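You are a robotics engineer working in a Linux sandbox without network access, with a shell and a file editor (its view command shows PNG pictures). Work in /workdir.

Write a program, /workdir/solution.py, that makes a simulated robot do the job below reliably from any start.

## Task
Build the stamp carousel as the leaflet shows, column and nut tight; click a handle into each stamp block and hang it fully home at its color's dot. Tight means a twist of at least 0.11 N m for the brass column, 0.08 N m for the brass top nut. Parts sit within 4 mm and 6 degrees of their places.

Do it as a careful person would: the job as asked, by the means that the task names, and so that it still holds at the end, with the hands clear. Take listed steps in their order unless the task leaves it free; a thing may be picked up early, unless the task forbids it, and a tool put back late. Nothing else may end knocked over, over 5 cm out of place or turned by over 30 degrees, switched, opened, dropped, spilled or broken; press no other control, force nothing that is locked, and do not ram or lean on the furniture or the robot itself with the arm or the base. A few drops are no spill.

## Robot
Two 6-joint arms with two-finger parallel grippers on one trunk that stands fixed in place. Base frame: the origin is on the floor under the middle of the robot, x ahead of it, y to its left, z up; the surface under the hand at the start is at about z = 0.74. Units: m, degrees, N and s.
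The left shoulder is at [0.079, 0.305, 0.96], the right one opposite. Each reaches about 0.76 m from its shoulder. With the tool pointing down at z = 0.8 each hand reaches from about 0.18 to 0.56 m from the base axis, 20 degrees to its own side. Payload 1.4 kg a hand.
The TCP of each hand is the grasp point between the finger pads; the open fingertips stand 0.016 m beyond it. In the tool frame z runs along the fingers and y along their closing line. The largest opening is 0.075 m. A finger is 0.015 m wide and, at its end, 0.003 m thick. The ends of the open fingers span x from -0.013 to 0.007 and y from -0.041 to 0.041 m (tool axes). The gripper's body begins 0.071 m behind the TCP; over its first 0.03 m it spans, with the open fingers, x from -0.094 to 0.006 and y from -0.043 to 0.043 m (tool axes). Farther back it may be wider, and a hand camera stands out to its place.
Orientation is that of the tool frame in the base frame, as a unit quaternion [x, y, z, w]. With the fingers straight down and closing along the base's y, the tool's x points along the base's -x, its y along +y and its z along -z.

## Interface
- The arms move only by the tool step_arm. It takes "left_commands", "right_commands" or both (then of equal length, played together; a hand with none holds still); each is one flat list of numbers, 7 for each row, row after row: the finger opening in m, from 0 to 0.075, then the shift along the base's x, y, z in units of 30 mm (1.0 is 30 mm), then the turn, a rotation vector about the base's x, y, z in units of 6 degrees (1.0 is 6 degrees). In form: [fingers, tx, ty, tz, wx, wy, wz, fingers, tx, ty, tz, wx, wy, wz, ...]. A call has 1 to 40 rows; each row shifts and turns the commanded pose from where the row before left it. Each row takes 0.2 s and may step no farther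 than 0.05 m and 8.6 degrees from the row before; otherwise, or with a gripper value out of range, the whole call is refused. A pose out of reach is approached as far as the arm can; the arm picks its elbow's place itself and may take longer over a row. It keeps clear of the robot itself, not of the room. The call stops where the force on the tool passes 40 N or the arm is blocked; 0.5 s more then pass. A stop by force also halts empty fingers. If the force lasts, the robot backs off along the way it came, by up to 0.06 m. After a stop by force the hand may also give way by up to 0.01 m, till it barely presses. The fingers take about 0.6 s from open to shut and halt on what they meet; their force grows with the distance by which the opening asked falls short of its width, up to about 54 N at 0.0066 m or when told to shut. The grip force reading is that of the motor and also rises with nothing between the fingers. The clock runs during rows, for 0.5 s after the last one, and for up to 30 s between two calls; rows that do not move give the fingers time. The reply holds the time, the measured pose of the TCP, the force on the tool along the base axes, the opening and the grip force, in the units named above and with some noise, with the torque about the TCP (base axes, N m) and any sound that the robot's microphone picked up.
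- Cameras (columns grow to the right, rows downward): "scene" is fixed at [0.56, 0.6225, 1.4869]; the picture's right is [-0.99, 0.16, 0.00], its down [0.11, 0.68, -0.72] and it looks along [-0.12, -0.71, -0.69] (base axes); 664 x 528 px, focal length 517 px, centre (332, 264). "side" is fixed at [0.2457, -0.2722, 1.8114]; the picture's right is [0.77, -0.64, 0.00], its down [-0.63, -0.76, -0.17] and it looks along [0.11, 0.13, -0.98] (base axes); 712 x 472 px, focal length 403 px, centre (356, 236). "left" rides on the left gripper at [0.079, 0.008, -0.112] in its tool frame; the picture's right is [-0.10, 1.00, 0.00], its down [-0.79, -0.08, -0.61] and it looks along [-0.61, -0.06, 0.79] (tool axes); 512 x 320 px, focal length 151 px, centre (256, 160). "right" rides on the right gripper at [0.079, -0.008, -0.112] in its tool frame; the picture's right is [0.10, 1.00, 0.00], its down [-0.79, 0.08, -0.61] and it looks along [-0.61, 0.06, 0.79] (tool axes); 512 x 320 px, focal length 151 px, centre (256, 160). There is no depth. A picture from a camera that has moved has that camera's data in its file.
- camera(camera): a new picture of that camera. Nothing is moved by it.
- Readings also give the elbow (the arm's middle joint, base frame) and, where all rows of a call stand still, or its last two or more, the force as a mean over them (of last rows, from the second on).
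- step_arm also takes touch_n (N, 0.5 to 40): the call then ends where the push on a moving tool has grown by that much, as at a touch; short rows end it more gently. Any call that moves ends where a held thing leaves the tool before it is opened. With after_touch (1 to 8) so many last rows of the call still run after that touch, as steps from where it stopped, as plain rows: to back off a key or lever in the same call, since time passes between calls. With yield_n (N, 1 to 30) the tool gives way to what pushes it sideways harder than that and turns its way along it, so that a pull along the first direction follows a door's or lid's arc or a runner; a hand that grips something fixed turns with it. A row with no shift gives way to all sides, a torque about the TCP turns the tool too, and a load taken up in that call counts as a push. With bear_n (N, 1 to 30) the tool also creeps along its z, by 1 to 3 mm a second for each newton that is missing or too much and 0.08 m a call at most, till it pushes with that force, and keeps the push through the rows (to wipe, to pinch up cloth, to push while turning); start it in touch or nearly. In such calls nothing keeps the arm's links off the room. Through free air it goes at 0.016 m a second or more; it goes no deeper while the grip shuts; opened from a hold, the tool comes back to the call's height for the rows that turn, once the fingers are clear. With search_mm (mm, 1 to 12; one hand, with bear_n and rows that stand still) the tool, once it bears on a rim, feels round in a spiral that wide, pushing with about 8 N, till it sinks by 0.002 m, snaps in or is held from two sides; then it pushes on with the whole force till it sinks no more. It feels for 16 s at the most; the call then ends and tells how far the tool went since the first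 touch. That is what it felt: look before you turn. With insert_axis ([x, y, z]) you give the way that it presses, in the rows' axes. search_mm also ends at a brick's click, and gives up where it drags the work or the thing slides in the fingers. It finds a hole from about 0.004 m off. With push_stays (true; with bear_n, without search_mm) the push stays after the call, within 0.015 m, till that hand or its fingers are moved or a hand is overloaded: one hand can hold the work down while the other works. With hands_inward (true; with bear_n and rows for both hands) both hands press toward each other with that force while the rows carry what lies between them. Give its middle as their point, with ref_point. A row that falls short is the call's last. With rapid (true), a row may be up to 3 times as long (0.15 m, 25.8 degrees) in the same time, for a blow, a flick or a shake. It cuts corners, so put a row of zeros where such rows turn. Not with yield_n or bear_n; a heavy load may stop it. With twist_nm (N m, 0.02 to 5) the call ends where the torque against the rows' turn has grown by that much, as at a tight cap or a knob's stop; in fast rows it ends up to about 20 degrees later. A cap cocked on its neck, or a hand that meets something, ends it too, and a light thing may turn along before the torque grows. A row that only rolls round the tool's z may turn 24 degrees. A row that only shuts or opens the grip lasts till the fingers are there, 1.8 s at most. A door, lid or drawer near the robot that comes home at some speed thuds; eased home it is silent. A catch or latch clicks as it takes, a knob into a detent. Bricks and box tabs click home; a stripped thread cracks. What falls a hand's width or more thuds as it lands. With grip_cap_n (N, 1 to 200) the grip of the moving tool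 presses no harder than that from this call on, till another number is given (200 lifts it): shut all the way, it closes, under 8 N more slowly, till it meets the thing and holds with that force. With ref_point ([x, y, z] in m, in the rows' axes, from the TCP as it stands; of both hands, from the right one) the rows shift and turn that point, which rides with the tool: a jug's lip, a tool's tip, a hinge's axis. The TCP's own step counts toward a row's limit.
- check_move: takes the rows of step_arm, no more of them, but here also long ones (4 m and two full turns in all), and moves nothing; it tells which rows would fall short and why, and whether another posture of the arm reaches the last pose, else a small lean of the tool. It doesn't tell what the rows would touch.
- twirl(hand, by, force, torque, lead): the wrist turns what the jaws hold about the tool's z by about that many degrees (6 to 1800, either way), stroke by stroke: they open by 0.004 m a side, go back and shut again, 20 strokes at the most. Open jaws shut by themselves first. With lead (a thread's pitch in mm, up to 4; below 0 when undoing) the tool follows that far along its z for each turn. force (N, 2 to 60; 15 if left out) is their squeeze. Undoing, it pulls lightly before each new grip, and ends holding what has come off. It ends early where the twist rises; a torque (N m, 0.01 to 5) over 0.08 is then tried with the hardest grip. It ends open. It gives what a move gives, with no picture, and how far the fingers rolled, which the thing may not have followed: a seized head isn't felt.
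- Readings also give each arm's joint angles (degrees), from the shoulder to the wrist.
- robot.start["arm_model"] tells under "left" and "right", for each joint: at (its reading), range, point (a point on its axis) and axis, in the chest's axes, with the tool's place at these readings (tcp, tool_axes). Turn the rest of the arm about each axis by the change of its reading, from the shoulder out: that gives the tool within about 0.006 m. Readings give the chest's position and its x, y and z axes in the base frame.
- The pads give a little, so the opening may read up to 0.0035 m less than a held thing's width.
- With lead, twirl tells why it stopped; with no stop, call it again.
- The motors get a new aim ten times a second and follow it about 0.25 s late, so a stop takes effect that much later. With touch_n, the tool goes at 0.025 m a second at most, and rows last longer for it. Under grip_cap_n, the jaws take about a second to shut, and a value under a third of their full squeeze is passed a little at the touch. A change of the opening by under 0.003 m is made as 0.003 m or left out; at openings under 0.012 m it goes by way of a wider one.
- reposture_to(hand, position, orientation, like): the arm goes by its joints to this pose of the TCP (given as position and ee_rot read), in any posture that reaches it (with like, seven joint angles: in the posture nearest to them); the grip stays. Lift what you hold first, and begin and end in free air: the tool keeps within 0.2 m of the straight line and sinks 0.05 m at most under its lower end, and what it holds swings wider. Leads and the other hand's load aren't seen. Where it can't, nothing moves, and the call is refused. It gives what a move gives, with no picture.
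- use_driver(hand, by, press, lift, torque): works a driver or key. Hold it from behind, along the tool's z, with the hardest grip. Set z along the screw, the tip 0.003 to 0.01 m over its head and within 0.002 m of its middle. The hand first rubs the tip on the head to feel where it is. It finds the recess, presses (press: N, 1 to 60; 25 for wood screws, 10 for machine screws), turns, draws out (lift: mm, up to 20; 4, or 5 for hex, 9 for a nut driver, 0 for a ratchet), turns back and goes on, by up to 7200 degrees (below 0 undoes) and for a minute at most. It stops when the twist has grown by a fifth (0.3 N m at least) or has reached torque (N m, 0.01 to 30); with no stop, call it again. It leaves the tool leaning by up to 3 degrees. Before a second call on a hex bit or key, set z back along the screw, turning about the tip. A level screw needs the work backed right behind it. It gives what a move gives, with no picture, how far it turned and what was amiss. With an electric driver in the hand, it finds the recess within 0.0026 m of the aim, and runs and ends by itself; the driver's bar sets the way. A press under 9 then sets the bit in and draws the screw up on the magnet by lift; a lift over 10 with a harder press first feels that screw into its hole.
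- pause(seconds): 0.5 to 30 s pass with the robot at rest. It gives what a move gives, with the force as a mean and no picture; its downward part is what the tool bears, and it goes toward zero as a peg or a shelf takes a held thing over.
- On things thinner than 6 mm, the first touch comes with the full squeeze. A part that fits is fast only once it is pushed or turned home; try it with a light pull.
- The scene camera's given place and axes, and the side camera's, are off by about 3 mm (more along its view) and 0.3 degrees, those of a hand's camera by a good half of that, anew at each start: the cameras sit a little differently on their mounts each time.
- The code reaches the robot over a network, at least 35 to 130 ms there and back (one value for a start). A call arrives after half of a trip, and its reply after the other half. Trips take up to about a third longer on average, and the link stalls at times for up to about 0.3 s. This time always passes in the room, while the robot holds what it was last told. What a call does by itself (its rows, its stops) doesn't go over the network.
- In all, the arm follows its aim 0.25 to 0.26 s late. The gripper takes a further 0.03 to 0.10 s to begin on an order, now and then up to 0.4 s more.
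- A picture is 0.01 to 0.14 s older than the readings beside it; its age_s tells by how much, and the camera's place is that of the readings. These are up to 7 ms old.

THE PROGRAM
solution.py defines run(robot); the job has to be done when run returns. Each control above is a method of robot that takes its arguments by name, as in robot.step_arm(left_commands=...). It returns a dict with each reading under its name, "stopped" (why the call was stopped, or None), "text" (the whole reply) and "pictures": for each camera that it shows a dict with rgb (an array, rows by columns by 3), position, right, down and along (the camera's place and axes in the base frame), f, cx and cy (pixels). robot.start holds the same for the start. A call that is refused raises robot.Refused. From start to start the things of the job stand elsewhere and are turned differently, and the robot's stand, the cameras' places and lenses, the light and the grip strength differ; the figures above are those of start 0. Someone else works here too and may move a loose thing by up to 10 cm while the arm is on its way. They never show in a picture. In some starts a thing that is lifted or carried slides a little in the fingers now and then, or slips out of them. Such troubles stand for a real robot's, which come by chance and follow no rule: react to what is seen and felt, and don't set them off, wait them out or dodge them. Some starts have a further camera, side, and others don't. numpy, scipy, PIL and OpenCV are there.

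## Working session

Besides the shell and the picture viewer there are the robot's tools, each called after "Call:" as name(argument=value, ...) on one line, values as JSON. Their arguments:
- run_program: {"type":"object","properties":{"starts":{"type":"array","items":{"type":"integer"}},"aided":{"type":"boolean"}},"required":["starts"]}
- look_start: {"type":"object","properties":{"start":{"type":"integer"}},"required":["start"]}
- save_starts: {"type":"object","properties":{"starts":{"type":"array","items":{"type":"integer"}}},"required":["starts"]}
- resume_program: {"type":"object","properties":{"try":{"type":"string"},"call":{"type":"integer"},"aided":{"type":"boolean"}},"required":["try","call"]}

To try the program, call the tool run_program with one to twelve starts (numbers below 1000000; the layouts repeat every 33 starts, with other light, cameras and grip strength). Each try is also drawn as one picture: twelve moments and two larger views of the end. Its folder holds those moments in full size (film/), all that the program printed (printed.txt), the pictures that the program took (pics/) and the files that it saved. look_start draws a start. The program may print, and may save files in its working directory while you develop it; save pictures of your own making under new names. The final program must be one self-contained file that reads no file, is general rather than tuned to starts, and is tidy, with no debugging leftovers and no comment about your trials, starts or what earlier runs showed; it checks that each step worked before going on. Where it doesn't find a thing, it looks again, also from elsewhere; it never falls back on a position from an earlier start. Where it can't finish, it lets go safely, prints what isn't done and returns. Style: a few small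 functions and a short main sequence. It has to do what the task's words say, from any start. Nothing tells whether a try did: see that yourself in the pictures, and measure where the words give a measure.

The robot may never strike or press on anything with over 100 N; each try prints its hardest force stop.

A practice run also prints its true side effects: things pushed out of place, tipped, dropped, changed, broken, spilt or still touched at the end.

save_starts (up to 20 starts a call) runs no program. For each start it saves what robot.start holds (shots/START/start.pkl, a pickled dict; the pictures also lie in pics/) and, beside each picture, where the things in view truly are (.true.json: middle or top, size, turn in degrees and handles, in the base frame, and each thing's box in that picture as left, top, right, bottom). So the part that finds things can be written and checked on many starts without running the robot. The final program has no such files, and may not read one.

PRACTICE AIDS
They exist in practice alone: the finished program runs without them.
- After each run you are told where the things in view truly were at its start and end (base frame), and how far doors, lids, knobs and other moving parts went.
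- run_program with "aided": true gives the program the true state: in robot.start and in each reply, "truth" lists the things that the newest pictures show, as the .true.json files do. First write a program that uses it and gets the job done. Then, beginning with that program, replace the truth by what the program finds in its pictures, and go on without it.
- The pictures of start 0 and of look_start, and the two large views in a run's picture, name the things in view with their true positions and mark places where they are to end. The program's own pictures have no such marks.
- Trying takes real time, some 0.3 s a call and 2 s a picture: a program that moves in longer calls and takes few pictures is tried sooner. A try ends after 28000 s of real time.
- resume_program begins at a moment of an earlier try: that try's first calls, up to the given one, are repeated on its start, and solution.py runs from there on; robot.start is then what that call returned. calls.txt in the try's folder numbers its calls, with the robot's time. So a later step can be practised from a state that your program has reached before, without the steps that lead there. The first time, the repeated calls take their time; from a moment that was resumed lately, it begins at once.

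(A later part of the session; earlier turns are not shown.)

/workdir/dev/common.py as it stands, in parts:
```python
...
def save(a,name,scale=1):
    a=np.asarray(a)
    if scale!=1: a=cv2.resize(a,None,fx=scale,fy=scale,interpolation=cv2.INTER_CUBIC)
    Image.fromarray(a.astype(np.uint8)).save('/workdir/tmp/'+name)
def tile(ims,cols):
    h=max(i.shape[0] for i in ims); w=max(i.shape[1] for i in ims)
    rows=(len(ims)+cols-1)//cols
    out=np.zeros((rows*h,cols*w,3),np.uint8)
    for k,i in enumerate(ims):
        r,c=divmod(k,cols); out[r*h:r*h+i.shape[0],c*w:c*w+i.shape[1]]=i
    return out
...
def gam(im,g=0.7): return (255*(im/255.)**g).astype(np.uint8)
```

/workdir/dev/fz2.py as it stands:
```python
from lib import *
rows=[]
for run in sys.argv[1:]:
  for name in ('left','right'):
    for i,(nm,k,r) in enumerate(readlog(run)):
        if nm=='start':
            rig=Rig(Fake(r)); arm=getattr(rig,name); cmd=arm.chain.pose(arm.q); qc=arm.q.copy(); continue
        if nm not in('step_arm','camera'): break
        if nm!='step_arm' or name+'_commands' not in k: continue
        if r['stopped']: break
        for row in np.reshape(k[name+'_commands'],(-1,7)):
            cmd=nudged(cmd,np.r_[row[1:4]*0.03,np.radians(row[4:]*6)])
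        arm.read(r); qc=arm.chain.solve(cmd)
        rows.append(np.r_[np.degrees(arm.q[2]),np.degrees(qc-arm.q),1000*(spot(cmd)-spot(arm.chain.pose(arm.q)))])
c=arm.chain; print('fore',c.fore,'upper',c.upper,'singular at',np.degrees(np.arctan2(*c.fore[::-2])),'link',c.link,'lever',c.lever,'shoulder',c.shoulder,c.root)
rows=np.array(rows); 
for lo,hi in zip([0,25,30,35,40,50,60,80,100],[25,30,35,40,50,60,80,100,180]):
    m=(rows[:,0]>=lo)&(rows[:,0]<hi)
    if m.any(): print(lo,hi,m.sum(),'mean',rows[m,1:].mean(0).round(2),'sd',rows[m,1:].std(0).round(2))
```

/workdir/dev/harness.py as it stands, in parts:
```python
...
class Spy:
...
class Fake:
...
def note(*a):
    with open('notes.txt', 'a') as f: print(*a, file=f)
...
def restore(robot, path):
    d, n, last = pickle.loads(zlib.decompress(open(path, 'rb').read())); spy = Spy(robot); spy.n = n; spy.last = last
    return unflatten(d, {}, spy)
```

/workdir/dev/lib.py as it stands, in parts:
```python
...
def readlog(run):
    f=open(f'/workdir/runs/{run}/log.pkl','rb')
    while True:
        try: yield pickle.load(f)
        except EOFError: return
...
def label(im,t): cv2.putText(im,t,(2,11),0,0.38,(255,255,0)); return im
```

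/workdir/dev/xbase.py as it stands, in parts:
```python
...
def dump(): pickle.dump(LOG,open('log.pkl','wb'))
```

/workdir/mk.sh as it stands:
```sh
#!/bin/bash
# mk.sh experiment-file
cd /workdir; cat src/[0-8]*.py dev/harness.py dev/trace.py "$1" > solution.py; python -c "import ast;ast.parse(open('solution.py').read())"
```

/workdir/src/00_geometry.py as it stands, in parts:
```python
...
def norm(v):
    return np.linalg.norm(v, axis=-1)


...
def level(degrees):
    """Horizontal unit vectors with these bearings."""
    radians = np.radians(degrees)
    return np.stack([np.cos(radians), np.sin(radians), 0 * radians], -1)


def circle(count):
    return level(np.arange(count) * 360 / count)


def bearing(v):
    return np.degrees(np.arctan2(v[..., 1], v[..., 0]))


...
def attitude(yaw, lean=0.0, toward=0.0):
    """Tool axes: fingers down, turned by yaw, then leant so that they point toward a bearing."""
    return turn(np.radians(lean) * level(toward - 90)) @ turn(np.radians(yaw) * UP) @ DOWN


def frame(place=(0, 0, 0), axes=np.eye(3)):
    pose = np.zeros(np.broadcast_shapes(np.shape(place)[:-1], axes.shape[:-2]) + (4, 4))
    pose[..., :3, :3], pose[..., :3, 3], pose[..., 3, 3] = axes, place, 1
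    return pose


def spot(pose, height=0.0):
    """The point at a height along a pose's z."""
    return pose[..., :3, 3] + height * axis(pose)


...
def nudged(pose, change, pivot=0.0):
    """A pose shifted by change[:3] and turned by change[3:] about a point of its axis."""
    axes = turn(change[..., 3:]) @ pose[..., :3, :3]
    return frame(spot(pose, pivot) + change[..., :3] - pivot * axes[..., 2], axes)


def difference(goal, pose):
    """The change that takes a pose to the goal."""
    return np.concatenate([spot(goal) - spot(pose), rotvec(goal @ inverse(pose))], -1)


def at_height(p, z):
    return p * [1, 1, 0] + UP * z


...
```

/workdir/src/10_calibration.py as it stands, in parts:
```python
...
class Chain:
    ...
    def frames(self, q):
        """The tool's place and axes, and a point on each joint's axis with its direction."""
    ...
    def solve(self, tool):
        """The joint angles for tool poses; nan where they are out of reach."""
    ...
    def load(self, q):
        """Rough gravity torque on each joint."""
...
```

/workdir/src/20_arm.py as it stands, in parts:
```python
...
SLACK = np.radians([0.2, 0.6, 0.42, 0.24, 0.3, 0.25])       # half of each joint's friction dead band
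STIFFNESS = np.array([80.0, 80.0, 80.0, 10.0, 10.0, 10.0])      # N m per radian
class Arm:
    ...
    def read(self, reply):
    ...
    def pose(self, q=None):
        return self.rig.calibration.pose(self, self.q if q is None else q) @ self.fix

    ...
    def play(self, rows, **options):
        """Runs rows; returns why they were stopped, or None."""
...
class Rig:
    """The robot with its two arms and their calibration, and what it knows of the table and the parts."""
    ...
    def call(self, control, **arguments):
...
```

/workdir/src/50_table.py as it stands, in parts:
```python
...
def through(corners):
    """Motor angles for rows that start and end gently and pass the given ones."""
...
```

```bash
cd /workdir; python dev/fz2.py 021_start0 020_start0 $(ls runs | grep -E '^019_') 2>&1 | tail -12
```

```text
Traceback (most recent call last):
  File "/workdir/dev/fz2.py", line 5, in <module>
    for i,(nm,k,r) in enumerate(readlog(run)):
          ^^^^^^^^
ValueError: too many values to unpack (expected 3)
```

```bash
cd /workdir; python dev/fz2.py 021_start0 020_start0 2>&1 | tail -12;  python dev/fz2.py 021_start0  2>&1 | tail -12
```

```text
fore [0.245 0.    0.06 ] upper 0.2640220255963507 singular at 13.744599731264465 link 0.07396904705443828 lever [ 0.044 -0.     0.166] shoulder 0.020012246250733588 [ 0.06 -0.3   0.96]
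30 35 7 mean [ 0.22  0.07  0.74 -0.09  0.15 -0.06 -3.85 -0.32 -5.33] sd [0.1  0.68 0.73 0.67 0.22 0.22 3.43 1.56 6.7 ]
35 40 2 mean [ 0.19 -1.19  0.64 -0.58  0.22 -0.17  1.59 -2.78  9.53] sd [0.05 0.08 0.33 0.35 0.34 0.3  1.04 1.13 1.83]
40 50 19 mean [ 0.13 -0.36  0.    0.11 -0.15 -0.04 -0.7  -1.9   3.79] sd [ 0.06  1.01  0.66  0.6   0.43  0.31  3.84  2.66 11.41]
50 60 1 mean [-0.18 -1.05  0.04  0.01 -0.16 -0.21  2.66  0.07 10.48] sd [0. 0. 0. 0. 0. 0. 0. 0. 0.]
60 80 6 mean [-0.01  0.22 -0.34  0.06  0.26 -0.06  1.17  0.97 -0.39] sd [0.27 0.52 0.13 0.3  0.22 0.32 2.23 2.03 3.54]
80 100 32 mean [ 0.07 -0.25 -0.12  0.07 -0.08 -0.03  0.31  0.3   2.76] sd [ 0.2   1.23  0.65  1.15  0.47  0.29  2.75  2.78 10.62]
100 180 38 mean [-0.05 -0.14  0.18 -0.05 -0.02  0.   -0.93 -0.19 -0.54] sd [0.29 0.53 0.36 0.41 0.25 0.28 2.14 1.19 2.33]
fore [0.245 0.    0.06 ] upper 0.2640220255963507 singular at 13.744599731264465 link 0.07396904705443828 lever [ 0.044 -0.     0.166] shoulder 0.020012246250733588 [ 0.06 -0.3   0.96]
30 35 7 mean [ 0.22  0.07  0.74 -0.09  0.15 -0.06 -3.85 -0.32 -5.33] sd [0.1  0.68 0.73 0.67 0.22 0.22 3.43 1.56 6.7 ]
35 40 2 mean [ 0.19 -1.19  0.64 -0.58  0.22 -0.17  1.59 -2.78  9.53] sd [0.05 0.08 0.33 0.35 0.34 0.3  1.04 1.13 1.83]
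40 50 19 mean [ 0.13 -0.36  0.    0.11 -0.15 -0.04 -0.7  -1.9   3.79] sd [ 0.06  1.01  0.66  0.6   0.43  0.31  3.84  2.66 11.41]
50 60 1 mean [-0.18 -1.05  0.04  0.01 -0.16 -0.21  2.66  0.07 10.48] sd [0. 0. 0. 0. 0. 0. 0. 0. 0.]
60 80 5 mean [-0.03  0.2  -0.38  0.08  0.28 -0.    1.33  1.05 -0.09] sd [0.29 0.57 0.12 0.33 0.24 0.32 2.42 2.22 3.81]
80 100 28 mean [ 0.09 -0.32 -0.11  0.09 -0.08 -0.02  0.2   0.49  3.27] sd [ 0.19  1.28  0.68  1.22  0.5   0.29  2.82  2.88 11.23]
100 180 23 mean [-0.08 -0.25  0.25 -0.04 -0.   -0.05 -1.23 -0.23 -0.4 ] sd [0.32 0.48 0.38 0.44 0.27 0.3  1.72 1.25 1.97]
```

```bash
cd /workdir; cat > dev/x4.py <<'E'
def experiment(robot):
    rig,_=restore(robot,'/workdir/runs/021_start0/cp_foot.pkl'); L=rig.left; L.read(robot.start); L.opening=0.038
    def pos(): return np.round(np.array(rig.robot.camera(camera='left')['pictures']['left']['position'])*1000,1)
    def st(d,n=1,wait=0,trace=0):
        r=rig.call('step_arm',left_commands=[0.038,*(np.array(d)/30/n),0,0,0]*n+[0.038,0,0,0,0,0,0]*wait)
        note(d,n,wait,'t',r['time_s'],np.round(np.array(r['left_position'])*1000,1),np.round(np.degrees(L.q),2))
        for _ in range(trace): note('     ',pos())
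        for _ in range(2):
            r=rig.call('pause',seconds=0.5); note('    pause t',r['time_s'],np.round(np.array(r['left_position'])*1000,1),np.round(np.degrees(L.q),2))
    st([0,0,0]); st([0,0,30],3,0,6); st([0,0,-20],2,0,6); st([0,0,20],8); st([0,0,-20],8); st([0,0,20],2,2); st([0,0,-20],2,2)
    st([-9,5,0],1); st([9,-5,0],1); st([-9,5,0],5); st([9,-5,0],5)
E
./mk.sh dev/x4.py
```

```text
(no output)
```

Call:
resume_program(try="021_start0", call=45, aided=true)

```text
start 0: the program ran to its end; ended at 130 s after 45 calls; force stops 0; side effects: none; picture: runs/022_start0/film.png
truly, at the start (base frame, m): carousel foot middle [0.411, -0.119, 0.755], turned 92.0 degrees; slotted wheel middle [0.576, -0.345, 0.751], turned -180.0 degrees; red stamp block middle [0.566, 0.105, 0.75], turned -48.0 degrees; orange stamp block middle [0.419, 0.223, 0.75], turned -15.0 degrees; yellow stamp block middle [0.485, 0.044, 0.75], turned -45.0 degrees; green stamp block middle [0.326, 0.028, 0.75], turned -67.0 degrees; blue stamp block middle [0.478, 0.119, 0.75], turned -121.0 degrees; purple stamp block middle [0.573, 0.261, 0.75], turned -67.0 degrees; brass column middle [0.581, -0.061, 0.754], turned -106.0 degrees; brass top nut middle [0.39, -0.495, 0.752], turned 110.0 degrees; stamp handle middle [0.279, -0.242, 0.752], turned 129.0 degrees; stamp handle middle [0.354, -0.36, 0.774], turned -90.0 degrees; stamp handle middle [0.265, -0.362, 0.752], turned -156.0 degrees; stamp handle middle [0.366, -0.22, 0.752], turned 129.0 degrees; stamp handle middle [0.41, -0.36, 0.774], turned -90.0 degrees; stamp handle middle [0.41, -0.415, 0.774], turned -90.0 degrees
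truly, at the end (base frame, m): carousel foot middle [0.408, -0.101, 0.755], turned 90.0 degrees; slotted wheel middle [0.576, -0.345, 0.751], turned -180.0 degrees; red stamp block middle [0.566, 0.105, 0.75], turned -48.0 degrees; orange stamp block middle [0.419, 0.223, 0.75], turned -15.0 degrees; yellow stamp block middle [0.485, 0.044, 0.75], turned -45.0 degrees; green stamp block middle [0.326, 0.028, 0.75], turned -67.0 degrees; blue stamp block middle [0.478, 0.119, 0.75], turned -121.0 degrees; purple stamp block middle [0.573, 0.261, 0.75], turned -67.0 degrees; brass column middle [0.581, -0.061, 0.754], turned -106.0 degrees; brass top nut middle [0.39, -0.495, 0.752], turned 110.0 degrees; stamp handle middle [0.279, -0.242, 0.752], turned 129.0 degrees; stamp handle middle [0.354, -0.36, 0.774], turned -90.0 degrees; stamp handle middle [0.265, -0.362, 0.752], turned -156.0 degrees; stamp handle middle [0.366, -0.22, 0.752], turned 129.0 degrees; stamp handle middle [0.41, -0.36, 0.774], turned -90.0 degrees; stamp handle middle [0.41, -0.415, 0.774], turned -90.0 degrees
```

```bash
cd /workdir; cat runs/022_start0/notes.txt | sed 's/  */ /g'
```

```text
[0, 0, 0] 1 0 t 92.6 [575.5 -56.9 813.6] [ 28.36 69.35 42.08 43.21 80.79 100.32]
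 pause t 93.7 [575.5 -57. 813.6] [ 28.37 69.36 42.07 43.2 80.79 100.33]
 pause t 94.7 [575.5 -57. 813.6] [ 28.37 69.36 42.07 43.2 80.79 100.33]
[0, 0, 30] 3 0 t 95.9 [574.7 -56.8 840.8] [ 28.4 68.1 38.27 48.47 80.85 100.37]
 [505. -86.8 954.6]
 [505. -86.8 954.6]
 [505. -86.8 954.6]
 [505. -86.8 954.6]
 [505. -86.8 954.6]
 [505. -86.8 954.6]
 pause t 97.2 [574.7 -56.9 840.7] [ 28.4 68.16 38.17 48.5 80.84 100.29]
 pause t 98.3 [574.7 -57. 840.7] [ 28.41 68.16 38.16 48.49 80.84 100.3 ]
[0, 0, -20] 2 0 t 99.2 [573.8 -57.1 820.7] [ 28.45 69.27 40.37 45.6 80.79 100.42]
 [505.1 -87.2 934.9]
 [505.2 -87. 934.8]
 [504.9 -87.3 934.8]
 [504.7 -87.5 934.8]
 [504.7 -87.6 934.8]
 [504.7 -87.6 934.9]
 pause t 100.6 [573.7 -56.9 820.4] [ 28.43 69.26 40.45 45.58 80.78 100.45]
 pause t 101.6 [573.7 -56.9 820.3] [ 28.44 69.27 40.45 45.58 80.79 100.45]
[0, 0, 20] 8 0 t 103.8 [575.1 -58.3 842.8] [ 28.5 68.59 36.88 49.32 80.81 100.41]
 pause t 104.8 [575.1 -58.1 842.4] [ 28.48 68.62 36.89 49.31 80.82 100.4 ]
 pause t 105.9 [575.1 -58.1 842.4] [ 28.48 68.62 36.89 49.31 80.82 100.4 ]
[0, 0, -20] 8 0 t 108.0 [574.9 -58.7 824.1] [ 28.54 69.57 39.1 46.32 80.85 100.5 ]
 pause t 109.1 [574.9 -58.7 824.1] [ 28.53 69.55 39.15 46.28 80.79 100.47]
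 pause t 110.1 [574.9 -58.7 824. ] [ 28.53 69.56 39.15 46.28 80.8 100.47]
[0, 0, 20] 2 2 t 111.5 [574.2 -57.8 840.8] [ 28.5 68.61 37.17 49.29 80.82 100.44]
 pause t 112.5 [574.2 -57.8 840.9] [ 28.5 68.6 37.17 49.3 80.82 100.44]
 pause t 113.5 [574.3 -57.9 840.9] [ 28.5 68.61 37.15 49.28 80.82 100.45]
[0, 0, -20] 2 2 t 114.9 [574.6 -58.3 821.6] [ 28.52 69.85 39.02 46.34 80.82 100.47]
 pause t 115.9 [574.6 -58.3 821.5] [ 28.52 69.86 39.02 46.33 80.82 100.47]
 pause t 117.0 [574.6 -58.3 821.4] [ 28.52 69.87 39.02 46.33 80.82 100.47]
[-9, 5, 0] 1 0 t 117.7 [561.2 -50.8 803.9] [ 28.5 67.51 46.84 43.12 80.8 100.5 ]
 pause t 118.8 [563.3 -52.2 804.2] [ 28.53 67.52 47. 42.23 80.85 100.5 ]
 pause t 119.8 [563.2 -52.2 804.2] [ 28.53 67.49 47.07 42.2 80.85 100.51]
[9, -5, 0] 1 0 t 120.6 [577.5 -60.8 831.6] [ 28.6 68.24 40.72 44.44 80.83 100.5 ]
 pause t 121.6 [573.6 -58.2 823.3] [ 28.56 68.73 41. 45.13 80.86 100.46]
 pause t 122.6 [573.7 -58.3 823.4] [ 28.55 68.77 40.93 45.14 80.79 100.46]
[-9, 5, 0] 5 0 t 124.2 [562.2 -51.3 808.2] [ 28.49 66.57 48.03 42.05 80.79 100.52]
 pause t 125.2 [562.2 -51.3 808.1] [ 28.49 66.58 48.03 42.04 80.8 100.52]
 pause t 126.3 [562.2 -51.3 808.1] [ 28.49 66.58 48.03 42.04 80.8 100.52]
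[9, -5, 0] 5 0 t 127.8 [574.7 -59.1 823.5] [ 28.58 68.73 41.13 44.59 80.82 100.47]
 pause t 128.9 [574.8 -59.2 823.8] [ 28.59 68.72 41.11 44.58 80.83 100.48]
 pause t 129.9 [574.8 -59.2 823.8] [ 28.59 68.72 41.11 44.58 80.83 100.48]
```

```bash
cd /workdir; cat > dev/x5.py <<'E'
def experiment(robot):
    rig=Rig(Spy(robot)); rng=np.random.default_rng(5); out=[]
    for arm in rig.arms:
        cmd=arm.chain.pose(arm.q)
        def go(path):
            nonlocal cmd
            rows=[]
            for q in path:
                c=difference(arm.chain.pose(q),cmd); n=int(max(norm(c[:3])/0.049,np.degrees(norm(c[3:]))/8.5))+1
                rows+=[[0.05,*(c[:3]/0.03/n),*(np.degrees(c[3:])/6/n)]]*n; cmd=nudged(cmd,c)
            q0=arm.q.copy(); arm.play(rows); q1=arm.q.copy(); w=np.r_[arm.force,arm.torque]
            out.append((arm.name,q0,np.array(path),q1,w))
        qc=arm.q.copy()
        for far,lean in ((0.22,0),(0.33,0),(0.42,0),(0.5,15),(0.56,30),(0.62,45),(0.35,-25),(0.4,50)):
            d=level(-10*arm.sign); tool=frame(at_height(arm.chain.root+d*far,0.92),attitude(rng.uniform(-60,60),lean,bearing(d)+rng.uniform(-30,30)))
            q=arm.chain.solve(tool)
            if np.isnan(q).any(): continue
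            go(through([qc,q])); qc=q
            for k in range(8):
                big=k<5
                q2=(q+np.radians(rng.choice([-1,1],6)*rng.uniform(1.5,3,6))) if big else qc+np.radians(rng.uniform(-1,1,6))
                s=np.linspace(0,1,6 if k%2 else 4)[1:]; s=s-np.sin(2*np.pi*s)/10
                go([qc+(q2-qc)*x for x in s]); qc=q2
        go(through([qc,arm.chain.solve(arm.home)]))
    pickle.dump(out,open('fr.pkl','wb'))
E
./mk.sh dev/x5.py
```

```text
(no output)
```

Call:
run_program(starts=[0,4,7], aided=true)

```text
start 0: the program ran to its end; ended at 234 s after 146 calls; force stops 0; side effects: none; picture: runs/023_start0/film.png
truly, at the start (base frame, m): carousel foot middle [0.411, -0.119, 0.755], turned 92.0 degrees; slotted wheel middle [0.576, -0.345, 0.751], turned -180.0 degrees; red stamp block middle [0.566, 0.105, 0.75], turned -48.0 degrees; orange stamp block middle [0.419, 0.223, 0.75], turned -15.0 degrees; yellow stamp block middle [0.485, 0.044, 0.75], turned -45.0 degrees; green stamp block middle [0.326, 0.028, 0.75], turned -67.0 degrees; blue stamp block middle [0.478, 0.119, 0.75], turned -121.0 degrees; purple stamp block middle [0.573, 0.261, 0.75], turned -67.0 degrees; brass column middle [0.581, -0.061, 0.754], turned -106.0 degrees; brass top nut middle [0.39, -0.495, 0.752], turned 110.0 degrees; stamp handle middle [0.279, -0.242, 0.752], turned 129.0 degrees; stamp handle middle [0.354, -0.36, 0.774], turned -90.0 degrees; stamp handle middle [0.265, -0.362, 0.752], turned -156.0 degrees; stamp handle middle [0.366, -0.22, 0.752], turned 129.0 degrees; stamp handle middle [0.41, -0.36, 0.774], turned -90.0 degrees; stamp handle middle [0.41, -0.415, 0.774], turned -90.0 degrees
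truly, at the end (base frame, m): carousel foot middle [0.411, -0.119, 0.755], turned 92.0 degrees; slotted wheel middle [0.576, -0.345, 0.751], turned -180.0 degrees; red stamp block middle [0.566, 0.105, 0.75], turned -48.0 degrees; orange stamp block middle [0.419, 0.223, 0.75], turned -15.0 degrees; yellow stamp block middle [0.485, 0.044, 0.75], turned -45.0 degrees; green stamp block middle [0.326, 0.028, 0.75], turned -67.0 degrees; blue stamp block middle [0.478, 0.119, 0.75], turned -121.0 degrees; purple stamp block middle [0.573, 0.261, 0.75], turned -67.0 degrees; brass column middle [0.581, -0.061, 0.754], turned -106.0 degrees; brass top nut middle [0.39, -0.495, 0.752], turned 110.0 degrees; stamp handle middle [0.279, -0.242, 0.752], turned 129.0 degrees; stamp handle middle [0.354, -0.36, 0.774], turned -90.0 degrees; stamp handle middle [0.265, -0.362, 0.752], turned -156.0 degrees; stamp handle middle [0.366, -0.22, 0.752], turned 129.0 degrees; stamp handle middle [0.41, -0.36, 0.774], turned -90.0 degrees; stamp handle middle [0.41, -0.415, 0.774], turned -90.0 degrees

start 4: the program ran to its end; ended at 247 s after 146 calls; force stops 0; side effects: none; picture: runs/023_start4/film.png
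truly, at the start (base frame, m): carousel foot middle [0.362, -0.016, 0.755], turned -92.0 degrees; slotted wheel middle [0.619, -0.354, 0.751], turned 78.0 degrees; red stamp block middle [0.521, 0.199, 0.75], turned -159.0 degrees; orange stamp block middle [0.401, 0.33, 0.75], turned -80.0 degrees; yellow stamp block middle [0.496, 0.066, 0.75], turned 21.0 degrees; green stamp block middle [0.358, 0.1, 0.75], turned -141.0 degrees; blue stamp block middle [0.313, 0.195, 0.75], turned 167.0 degrees; purple stamp block middle [0.474, 0.324, 0.75], turned 25.0 degrees; brass column middle [0.51, -0.034, 0.754], turned -65.0 degrees; brass top nut middle [0.484, -0.504, 0.752], turned 24.0 degrees; stamp handle middle [0.289, -0.138, 0.752], turned 96.0 degrees; stamp handle middle [0.298, -0.256, 0.755], turned 173.0 degrees; stamp handle middle [0.395, -0.411, 0.752], turned -86.0 degrees; stamp handle middle [0.403, -0.115, 0.752], turned -175.0 degrees; stamp handle middle [0.398, -0.26, 0.774], turned -90.0 degrees; stamp handle middle [0.409, -0.351, 0.751], turned -46.0 degrees
truly, at the end (base frame, m): carousel foot middle [0.362, -0.016, 0.755], turned -92.0 degrees; slotted wheel middle [0.619, -0.354, 0.751], turned 78.0 degrees; red stamp block middle [0.521, 0.199, 0.75], turned -159.0 degrees; orange stamp block middle [0.401, 0.33, 0.75], turned -80.0 degrees; yellow stamp block middle [0.496, 0.066, 0.75], turned 21.0 degrees; green stamp block middle [0.358, 0.1, 0.75], turned -141.0 degrees; blue stamp block middle [0.313, 0.195, 0.75], turned 167.0 degrees; purple stamp block middle [0.474, 0.324, 0.75], turned 25.0 degrees; brass column middle [0.51, -0.034, 0.754], turned -65.0 degrees; brass top nut middle [0.484, -0.504, 0.752], turned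 24.0 degrees; stamp handle middle [0.289, -0.138, 0.752], turned 96.0 degrees; stamp handle middle [0.298, -0.256, 0.755], turned 173.0 degrees; stamp handle middle [0.395, -0.411, 0.752], turned -86.0 degrees; stamp handle middle [0.403, -0.115, 0.752], turned -175.0 degrees; stamp handle middle [0.398, -0.26, 0.774], turned -90.0 degrees; stamp handle middle [0.409, -0.351, 0.751], turned -46.0 degrees

start 7: the program ran to its end; ended at 236 s after 146 calls; force stops 0; side effects: none; picture: runs/023_start7/film.png
truly, at the start (base frame, m): carousel foot middle [0.538, -0.235, 0.755], turned -28.0 degrees; slotted wheel middle [0.644, -0.423, 0.751], turned 92.0 degrees; red stamp block middle [0.44, 0.085, 0.75], turned -19.0 degrees; orange stamp block middle [0.426, 0.207, 0.75], turned -105.0 degrees; yellow stamp block middle [0.526, -0.018, 0.75], turned 130.0 degrees; green stamp block middle [0.507, 0.064, 0.75], turned 175.0 degrees; blue stamp block middle [0.356, 0.128, 0.75], turned 22.0 degrees; purple stamp block middle [0.583, 0.213, 0.75], turned 48.0 degrees; brass column middle [0.473, -0.103, 0.754], turned -2.0 degrees; brass top nut middle [0.498, -0.51, 0.752], turned 58.0 degrees; stamp handle middle [0.282, -0.318, 0.752], turned 19.0 degrees; stamp handle middle [0.302, -0.366, 0.752], turned -177.0 degrees; stamp handle middle [0.298, -0.412, 0.752], turned 35.0 degrees; stamp handle middle [0.402, -0.247, 0.755], turned 106.0 degrees; stamp handle middle [0.402, -0.349, 0.774], turned -91.0 degrees; stamp handle middle [0.484, -0.371, 0.752], turned -139.0 degrees
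truly, at the end (base frame, m): carousel foot middle [0.538, -0.235, 0.755], turned -28.0 degrees; slotted wheel middle [0.644, -0.423, 0.751], turned 92.0 degrees; red stamp block middle [0.44, 0.085, 0.75], turned -19.0 degrees; orange stamp block middle [0.426, 0.207, 0.75], turned -105.0 degrees; yellow stamp block middle [0.526, -0.018, 0.75], turned 130.0 degrees; green stamp block middle [0.507, 0.064, 0.75], turned 175.0 degrees; blue stamp block middle [0.356, 0.128, 0.75], turned 22.0 degrees; purple stamp block middle [0.583, 0.213, 0.75], turned 48.0 degrees; brass column middle [0.473, -0.103, 0.754], turned -2.0 degrees; brass top nut middle [0.498, -0.51, 0.752], turned 58.0 degrees; stamp handle middle [0.282, -0.318, 0.752], turned 19.0 degrees; stamp handle middle [0.302, -0.366, 0.752], turned -177.0 degrees; stamp handle middle [0.298, -0.412, 0.752], turned 35.0 degrees; stamp handle middle [0.402, -0.247, 0.755], turned 106.0 degrees; stamp handle middle [0.402, -0.349, 0.774], turned -91.0 degrees; stamp handle middle [0.484, -0.371, 0.752], turned -139.0 degrees
```

```bash
cd /workdir; cat > dev/fz3.py <<'E'
from lib import *
import matplotlib; 
E
python -c "import matplotlib" 2>&1; cat > dev/fz3.py <<'E'
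from lib import *
W=330;H=240; panels=[]
cols={0:(255,80,80),4:(80,255,80),7:(120,160,255)}
P=np.zeros((3,6,H,W//1,3),np.uint8)[:, :, :, :220]
for n in (0,4,7):
    st=next(readlog(f'023_start{n}'))[2]; rig=Rig(Fake(st)); D=pickle.load(open(f'runs/023_start{n}/fr.pkl','rb'))
    for name in ('left','right'):
        arm=getattr(rig,name); R=[]
        for nm,q0,path,q1,w in D:
            if nm!=name: continue
            p,_,pts,ax=arm.chain.frames(q1); tau=np.cross(ax,p-pts)@w[:3]+ax@w[3:]
            R.append(np.r_[np.degrees(path[-1]-q1),np.degrees(q1-q0),arm.chain.load(q1),np.degrees(-tau/STIFFNESS),len(path)])
        R=np.array(R); lag,dq,load,est=R[:,:6],R[:,6:12],R[:,12:18],R[:,18:24]
        s=f'{n} {name} '
        for j in range(6):
            m=np.abs(dq[:,j])>1.0; A=np.c_[np.ones(m.sum()),np.sign(dq[m,j]),np.sign(dq[m,j])*np.abs(load[m,j]),load[m,j]]
            c=np.linalg.lstsq(A.T@A+np.diag([0,0,.01,.01]),A.T@lag[m,j],rcond=None)[0]; s+=f' | {c.round(2)} sd {np.std(A@c-lag[m,j]):.2f}'
            for k,(x,y) in enumerate([(np.sign(dq[m,j])*(np.abs(load[m,j])/[1,15,7,3,2,1][j]*80+10),lag[m,j]),(np.clip(dq[:,j],-4,4)*25,lag[:,j]),(est[:,j]*55,lag[:,j])]):
                for a,b in zip(x,y): cv2.circle(P[k,j],(int(110+a),int(H/2-b*55)),1,cols[n],-1)
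        print(s.replace('  ',' ')); print('    lag-est mean',(lag-est).mean(0).round(2),'sd',(lag-est).std(0).round(2))
P[:,:,H//2]=90;P[:,:,:,110]=90;P[:,:,H//2-55,::4]=90;P[:,:,H//2+55,::4]=90;P[:,:,0]=255;P[:,:,:,0]=255
save(np.vstack([np.hstack(list(r)) for r in P]),'fz.png')
E
python dev/fz3.py
```

```text
Traceback (most recent call last):
  File "<string>", line 1, in <module>
    import matplotlib
ModuleNotFoundError: No module named 'matplotlib'
0 left | [-0.95 0.06 0.  0. ] sd 2.70 | [-8.03 -1.43 0.22 0.56] sd 7.72 | [ 5.94 9.35 -1.62 -1.05] sd 4.16 | [ 2.66 6.31 -5.59 3.56] sd 8.22 | [ 0.54  2.65 -55.66 33.46] sd 5.35 | [ 0.82  0.2  1.06 -13.65] sd 1.56
    lag-est mean [-1.08 -1.99  0.34  5.63 -3.72  0.99] sd [ 3.01  7.11  3.81 11.    8.98  1.8 ]
0 right | [ 0.44 -0.04 0.  0. ] sd 1.75 | [-9.1  2.76 -0.13 0.68] sd 4.80 | [-6.29 2.99 -0.56 1.13] sd 2.45 | [ 4.87 -0.07 -0.04 -3.34] sd 5.44 | [-0.02 1.48 -8.53 50.61] sd 4.07 | [ 3.18  0.37 -25.75 107.78] sd 5.70
    lag-est mean [ 0.55 -1.57 -0.14  2.82  2.45  3.93] sd [1.85 4.56 2.44 5.86 5.92 6.56]
4 left | [-0.95 -0.07 0.  0. ] sd 2.63 | [-7.83 -1.35 0.19 0.55] sd 7.51 | [ 8.86 8.8 -1.5 -1.64] sd 4.56 | [ 6.81 3.64 -3.79 1.27] sd 9.74 | [ 0.87 1.44 4.09 93.78] sd 6.00 | [ 0.83  0.28 -0.99 -13.81] sd 1.56
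    lag-est mean [-1.1  -1.85  0.08  5.36 -3.69  0.93] sd [2.96 7.02 3.82 9.75 8.93 1.74]
4 right | [0.42 0.05 0.  0. ] sd 1.75 | [-9.49 0.22 0.11 0.73] sd 4.90 | [-4.99 0.38 -0.06 0.9 ] sd 2.37 | [ 4.78 -0.16 0.07 -3.75] sd 5.33 | [ 0.05  1.62 -13.9  51.86] sd 4.13 | [ 3.18  0.42 -25.7 107.6 ] sd 5.75
    lag-est mean [ 0.59 -1.46 -0.05  2.81  2.27  3.96] sd [1.84 4.5  2.45 6.07 6.04 6.66]
7 left | [-1.02 0.02 0.  0. ] sd 2.70 | [-10.2  -3.62  0.39  0.73] sd 7.87 | [ 7.78 3.44 -0.64 -1.37] sd 4.01 | [ 5.89 2.24 -2.66 0.72] sd 9.64 | [ 0.81 1.42 4.17 94.03] sd 6.04 | [ 0.88  0.13 -3.39 -18.39] sd 1.53
    lag-est mean [-1.14 -1.88  0.36  5.57 -3.67  0.95] sd [3.04 7.12 3.83 9.54 8.93 1.79]
7 right | [ 0.52 -0.05 0.  0. ] sd 1.74 | [-9.04 2.8 -0.14 0.7 ] sd 4.65 | [-4.66 -0.23 0.05 0.79] sd 2.40 | [ 5.43 -0.61 0.2 -4.17] sd 5.20 | [ 0.16 1.33 -8.14 48.09] sd 4.00 | [ 3.08  0.33 -22.59 105.61] sd 5.54
    lag-est mean [ 0.61 -1.4  -0.37  3.02  2.41  3.85] sd [1.84 4.44 2.51 5.99 5.68 6.5 ]
```

```bash
cd /workdir; cat > dev/fz4.py <<'E'
from lib import *
n=0
st=next(readlog(f'023_start{n}'))[2]; rig=Rig(Fake(st)); D=pickle.load(open(f'runs/023_start{n}/fr.pkl','rb'))
for i,(nm,q0,path,q1,w) in enumerate(D[:73]):
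    arm=getattr(rig,nm); p,_,pts,ax=arm.chain.frames(q1); tau=np.cross(ax,p-pts)@w[:3]+ax@w[3:]
    if i%9 in(0,1,2,8): print(i,np.degrees(q1).round(0),'lag',np.degrees(path[-1]-q1).round(2),'est',np.degrees(-tau/STIFFNESS).round(2))
E
python dev/fz4.py | sed 's/  */ /g'
```

```text
0 [ 3. -2. 120. 62. 90. 39.] lag [ 0.21 -0.74 0.46 -0.32 -0.1 0.54] est [ 0.02 -0.03 0.17 1.4 -0.12 0.03]
1 [ 1. -1. 122. 61. 93. 37.] lag [-0.2 0.17 0.53 -0.39 0.29 -0.17] est [-0.01 0.09 0.15 0.21 0.17 0.08]
2 [ 5. -5. 119. 59. 88. 41.] lag [ 0.29 -0.5 -0.48 0.08 -0.52 0.2 ] est [ 0.06 0.08 0.22 0.83 -0.5 -0.04]
8 [ 0. -6. 121. 63. 92. 36.] lag [ 0.4 0.26 -0.03 -0.22 0.23 0.02] est [ 0.04 -0.12 -0.12 0.15 -0.37 0.1 ]
9 [ 6. 21. 92. 66. 90. 29.] lag [ 0.35 0.63 -0.66 0.56 -0.29 -0.14] est [-0.16 -0.09 -0.42 -2.6 0.43 -0. ]
10 [ 8. 20. 90. 68. 88. 27.] lag [ 0.14 -0.63 -0.56 0.41 -0.45 -0.36] est [-0.1 -0.19 -0.02 1. 0.18 -0.23]
11 [ 8. 24. 94. 68. 88. 31.] lag [-0.04 0.6 0.5 -0.04 -0.08 0.54] est [-0.12 -0.15 -0.2 -0.72 0.32 0.01]
17 [ 3. 24. 95. 65. 94. 27.] lag [ 0.06 0.37 0.03 0.34 0.32 -0. ] est [-0.16 0.11 0.1 0.17 0.63 0.08]
18 [ 14. 42. 59. 78. 90. -41.] lag [ 0.17 0.66 -0.18 0.08 -0.22 -0.23] est [ 0.06 0.13 0.19 0.96 -0.18 -0.01]
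19 [ 12. 42. 61. 76. 88. -43.] lag [-0.15 -1.32 0.65 -0.39 -0.3 -0.24] est [-0.42 0.25 0.93 6.9 0.77 0.56]
20 [ 12. 45. 58. 78. 88. -39.] lag [-0.08 0.74 -0.43 2.55 0.1 0.57] est [-0.19 -0.54 -0.97 -5.65 0.96 -0.72]
26 [ 16. 45. 60. 73. 86. -38.] lag [-0.08 -0.16 0.59 -0.51 -0.08 0.29] est [-0.11 0.23 0.1 -0.38 0.21 -0.11]
27 [ 14. 52. 43. 71. 94. -23.] lag [-0.25 0.68 -1.73 0.37 0.24 0.05] est [-0.01 -0.28 -0.6 -4.84 0.29 -0.36]
28 [ 12. 51. 40. 70. 93. -25.] lag [-0.09 -0.99 -0.51 0.05 -0.32 -0.02] est [ 0.16 0.25 0.27 1.49 -0.45 -0.01]
29 [ 11. 51. 42. 70. 92. -22.] lag [-0.11 -0.85 1.54 -0.66 -0.28 0.4 ] est [-0.18 0.3 0.48 3.47 0.25 0.23]
35 [ 15. 53. 42. 69. 92. -26.] lag [ 0.25 0.76 -0.2 0.23 -0.39 0.01] est [ 0.04 -0.65 -0.72 -3.97 0.16 -0.37]
36 [ 9. 50. 51. 51. 96. 36.] lag [-0.12 -0.78 -0.02 -0.18 0.17 0.17] est [ 0.45 0.45 0.97 7.12 -1.05 -0.58]
37 [ 7. 48. 53. 49. 94. 35.] lag [-0.19 -1.2 0.33 -0.42 -0.56 -0.43] est [-0.12 0.13 0.43 3.33 0.22 -0.45]
38 [11. 47. 48. 53. 97. 38.] lag [ 0.4 -0.08 0.18 0.12 0.48 0.33] est [ 0.15 0.6 0.89 5.84 -0.18 -0.63]
44 [ 9. 51. 49. 49. 97. 37.] lag [ 0.26 -0.32 0.64 -0.35 -0.17 0.04] est [-0.06 0.21 0.36 2.46 -0.11 -0.4 ]
45 [ 14. 54. 47. 35. 103. -16.] lag [ 0.28 0.59 0.07 -0.35 0.32 -0.38] est [ 0.08 0.07 0.19 1.33 -0.05 -0.01]
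46 [ 17. 57. 45. 37. 105. -18.] lag [ 0.18 0.4 0.19 0.16 0.41 -0.56] est [ 0.37 -0.18 -0.32 -2.19 -0.7 -0.06]
47 [ 13. 57. 44. 32. 101. -15.] lag [-0.17 -0.07 0.09 -0.08 -0.22 0.37] est [-0.12 0.42 0.69 4.61 0.35 0.23]
53 [ 16. 57. 45. 33. 107. -19.] lag [-0.05 0.03 -0.11 -0.06 -0.36 -0.46] est [-0.03 -0.41 -0.56 -3.48 0.09 -0.43]
54 [11. 57. 46. 75. 93. -5.] lag [-1.37 -0.6 -1.04 28.66 -4.08 4.84] est [-0.13 0.03 0.63 7.74 0.45 -0.02]
55 [11. 56. 48. 76. 93. -4.] lag [ 0.23 2.48 -0.55 31.24 -2.3 6.06] est [ 0.18 -0.28 0.05 3.76 -0.35 0.23]
56 [11. 50. 53. 77. 93. -8.] lag [ 0.4 3.81 -5.9 25.31 -1.29 6.06] est [-0.22 0.12 0.54 4.92 0.8 -0.16]
62 [11. 49. 50. 77. 88. -6.] lag [ 0.86 4.42 -3.47 30.76 -2.08 4.8 ] est [-0.42 -0.67 -0.77 -2.51 0.96 -0.06]
63 [ 17. 18. 128. -20. 126. 60.] lag [ -8.65 -20.34 9.06 16.55 -27.02 2.72] est [ 0.03 -0.28 -0.11 -0.54 0.21 0.25]
64 [ 16. 17. 130. -21. 125. 64.] lag [ -9.71 -20.54 9.98 15.08 -28.82 1.52] est [-0.15 0.14 0.31 1.14 0.4 -0.15]
65 [ 19. 16. 131. -19. 125. 63.] lag [ -8.74 -20.32 8.97 16.56 -27.5 1.28] est [-0.17 -0.26 0.15 0.73 0.89 -0.29]
71 [ 16. 18. 131. -28. 129. 56.] lag [ -8.86 -21.25 8.3 19.71 -26.97 3.51] est [-0.02 0.06 0.18 0.64 0.22 -0.11]
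72 [ -6. -23. 136. 46. 90. -10.] lag [-3.58 4.65 -9.27 26.29 0.08 1.17] est [ 0. -0.09 -0.07 0.61 0.01 -0.1 ]
```

```bash
cd /workdir; sed -i 's/R=np.array(R); lag/R=np.array(R)[:54]; lag/' dev/fz3.py; sed -i "s/; print('    lag-est.*//" dev/fz3.py; python dev/fz3.py | cut -c1-150
```

```text
0 left | [0.05 0.2 0.  0. ] sd 0.07 | [-0.1  0.26 0.04 0. ] sd 0.27 | [ 0.08 3.  -0.49 -0.02] sd 0.55 | [ 0.28 0.51 -0.28 -0.18] sd 0.48 | [-0.03 0.35
0 right | [-0.05 0.19 0.  0. ] sd 0.09 | [ 0.14 0.19 0.04 -0.01] sd 0.26 | [ 1.02 1.77 -0.28 -0.21] sd 0.48 | [-0.05 0.19 0.21 0.03] sd 0.33 | [-0.04 
4 left | [0.04 0.17 0.  0. ] sd 0.09 | [-0.04 0.29 0.03 0.01] sd 0.32 | [ 3.08 0.04 0.05 -0.61] sd 0.43 | [-0.05 0.1  0.18 0.41] sd 0.28 | [ 0.01 0.4 
4 right | [-0.05 0.22 0.  0. ] sd 0.08 | [-0.47 0.3  0.03 0.06] sd 0.17 | [ 1.24 0.78 -0.09 -0.26] sd 0.40 | [-0.09 0.26 -0.04 -0.12] sd 0.25 | [-0.07
7 left | [0.01 0.21 0.  0. ] sd 0.11 | [-0.07 0.18 0.05 0. ] sd 0.18 | [ 0.51 -0.  0.03 -0.11] sd 0.34 | [-0.06 0.18 -0.01 0.01] sd 0.24 | [0.06 0.37 
7 right | [0.02 0.19 0.  0. ] sd 0.12 | [0.05 0.25 0.03 0.01] sd 0.16 | [ 0.32 0.14 0.  -0.14] sd 0.42 | [ 0.14 0.28 0.03 -0.06] sd 0.36 | [0.02 0.36 
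```

View /workdir/tmp/fz.png

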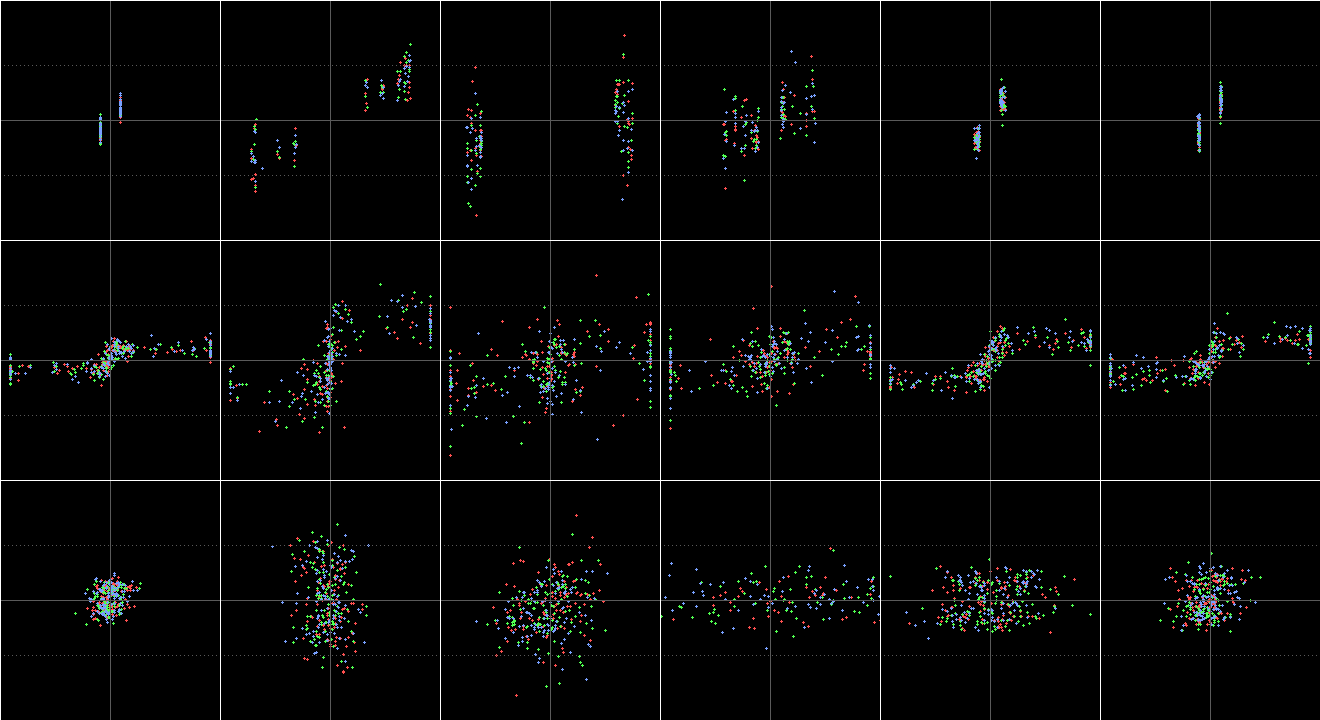

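```bash
cd /workdir; cat > dev/fz5.py <<'E'
from lib import *
R=[]
for n in (0,4,7):
    st=next(readlog(f'023_start{n}'))[2]; rig=Rig(Fake(st)); D=pickle.load(open(f'runs/023_start{n}/fr.pkl','rb'))
    for name in ('left','right'):
        arm=getattr(rig,name)
        for i,(nm,q0,path,q1,w) in enumerate([d for d in D if d[0]==name][:54]):
            if i%9>5: continue
            s=np.sign(q1-q0); load=arm.chain.load(q1); out=[]
            if np.abs(np.degrees(q1-q0))[1:4].min()<0.5: continue
            for sl in (SLACK,np.radians([.2,.25+.04*abs(load[1]),.42,.24,.35,.3])):
                e=spot(arm.chain.pose(q1))-spot(arm.chain.pose(path[-1]-s*sl)); o=level(bearing(spot(arm.chain.pose(q1))-arm.chain.root))
                out+=[e@o*1000,e[2]*1000]
            lag=np.degrees(path[-1]-q1-s*sl)
            R.append([i//9,len(path),np.degrees(q1[2]),*out,*lag[1:4],*np.degrees(q1-q0)[1:4]])
R=np.array(R)
for p in range(6):
    for lo,hi in ((0,3),(4,5),(6,99)):
        m=(R[:,0]==p)&(R[:,1]>=lo)&(R[:,1]<=hi)
        if m.any(): print(p,'rows',lo,hi,'n',m.sum(),'elbow %.0f'%R[m,2].mean(),'rms old (out,z)',np.sqrt((R[m,3:5]**2).mean(0)).round(1),'new',np.sqrt((R[m,5:7]**2).mean(0)).round(1),'resid lag sd',R[m,7:10].std(0).round(2))
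m=(R[:,0]>=3); print(np.corrcoef(R[m,7:13].T).round(2)[:3])
E
python dev/fz5.py
```

```text
0 rows 0 3 n 7 elbow 121 rms old (out,z) [0.8 0.7] new [0.7 0.5] resid lag sd [0.21 0.18 0.1 ]
0 rows 4 5 n 8 elbow 120 rms old (out,z) [1.4 1.1] new [1.3 0.8] resid lag sd [0.16 0.22 0.15]
0 rows 6 99 n 5 elbow 120 rms old (out,z) [0.4 0.4] new [0.5 0.4] resid lag sd [0.12 0.11 0.1 ]
1 rows 0 3 n 7 elbow 93 rms old (out,z) [1.1 0.8] new [1.1 0.8] resid lag sd [0.09 0.17 0.09]
1 rows 6 99 n 3 elbow 92 rms old (out,z) [0.4 0.6] new [0.4 0.5] resid lag sd [0.1  0.18 0.25]
2 rows 0 3 n 4 elbow 57 rms old (out,z) [2.  3.8] new [1.9 3.2] resid lag sd [0.08 0.19 0.12]
2 rows 4 5 n 5 elbow 55 rms old (out,z) [4.4 1.5] new [4.4 1.2] resid lag sd [0.15 0.21 1.07]
2 rows 6 99 n 6 elbow 57 rms old (out,z) [0.4 0.8] new [0.4 0.4] resid lag sd [0.17 0.31 0.19]
3 rows 0 3 n 5 elbow 39 rms old (out,z) [1.6 2.7] new [1.6 3. ] resid lag sd [0.14 0.6  0.27]
3 rows 4 5 n 3 elbow 41 rms old (out,z) [0.6 1.6] new [0.7 2.5] resid lag sd [0.58 0.96 0.7 ]
3 rows 6 99 n 6 elbow 41 rms old (out,z) [1.  2.4] new [1.  2.6] resid lag sd [0.19 0.46 0.2 ]
4 rows 0 3 n 10 elbow 49 rms old (out,z) [1.5 3.4] new [1.6 2.7] resid lag sd [0.34 0.55 0.34]
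4 rows 4 5 n 5 elbow 44 rms old (out,z) [1.1 4.5] new [1.2 5.4] resid lag sd [0.13 0.48 0.26]
4 rows 6 99 n 3 elbow 51 rms old (out,z) [1.4 4.2] new [1.3 2.8] resid lag sd [0.15 0.35 0.27]
5 rows 0 3 n 12 elbow 50 rms old (out,z) [1.5 3.5] new [1.6 2.6] resid lag sd [0.26 0.45 0.36]
5 rows 4 5 n 3 elbow 54 rms old (out,z) [1.7 1.1] new [1.9 2.5] resid lag sd [0.19 0.26 0.21]
5 rows 6 99 n 6 elbow 50 rms old (out,z) [1.7 2.3] new [1.8 2. ] resid lag sd [0.18 0.27 0.36]
[[ 1.   -0.56  0.64  0.02  0.02  0.07]
 [-0.56  1.   -0.74 -0.22 -0.16  0.01]
 [ 0.64 -0.74  1.    0.06 -0.15  0.2 ]]
```

```bash
cd /workdir; cat > dev/v11.py <<'E'
from lib import *
ims=[]
for i,(nm,k,r) in enumerate(readlog(sys.argv[1])):
    if str(i) in sys.argv[2:]:
        im=gam(r['pictures'][k['camera']]['rgb']); ims.append(label(cv2.resize(im[60:320,130:390],None,fx=1.6,fy=1.6,interpolation=cv2.INTER_CUBIC),str(i)))
save(tile(ims,3),'calls.png')
E
python dev/v11.py 021_start0 100 107 119
```

```text
(no output)
```

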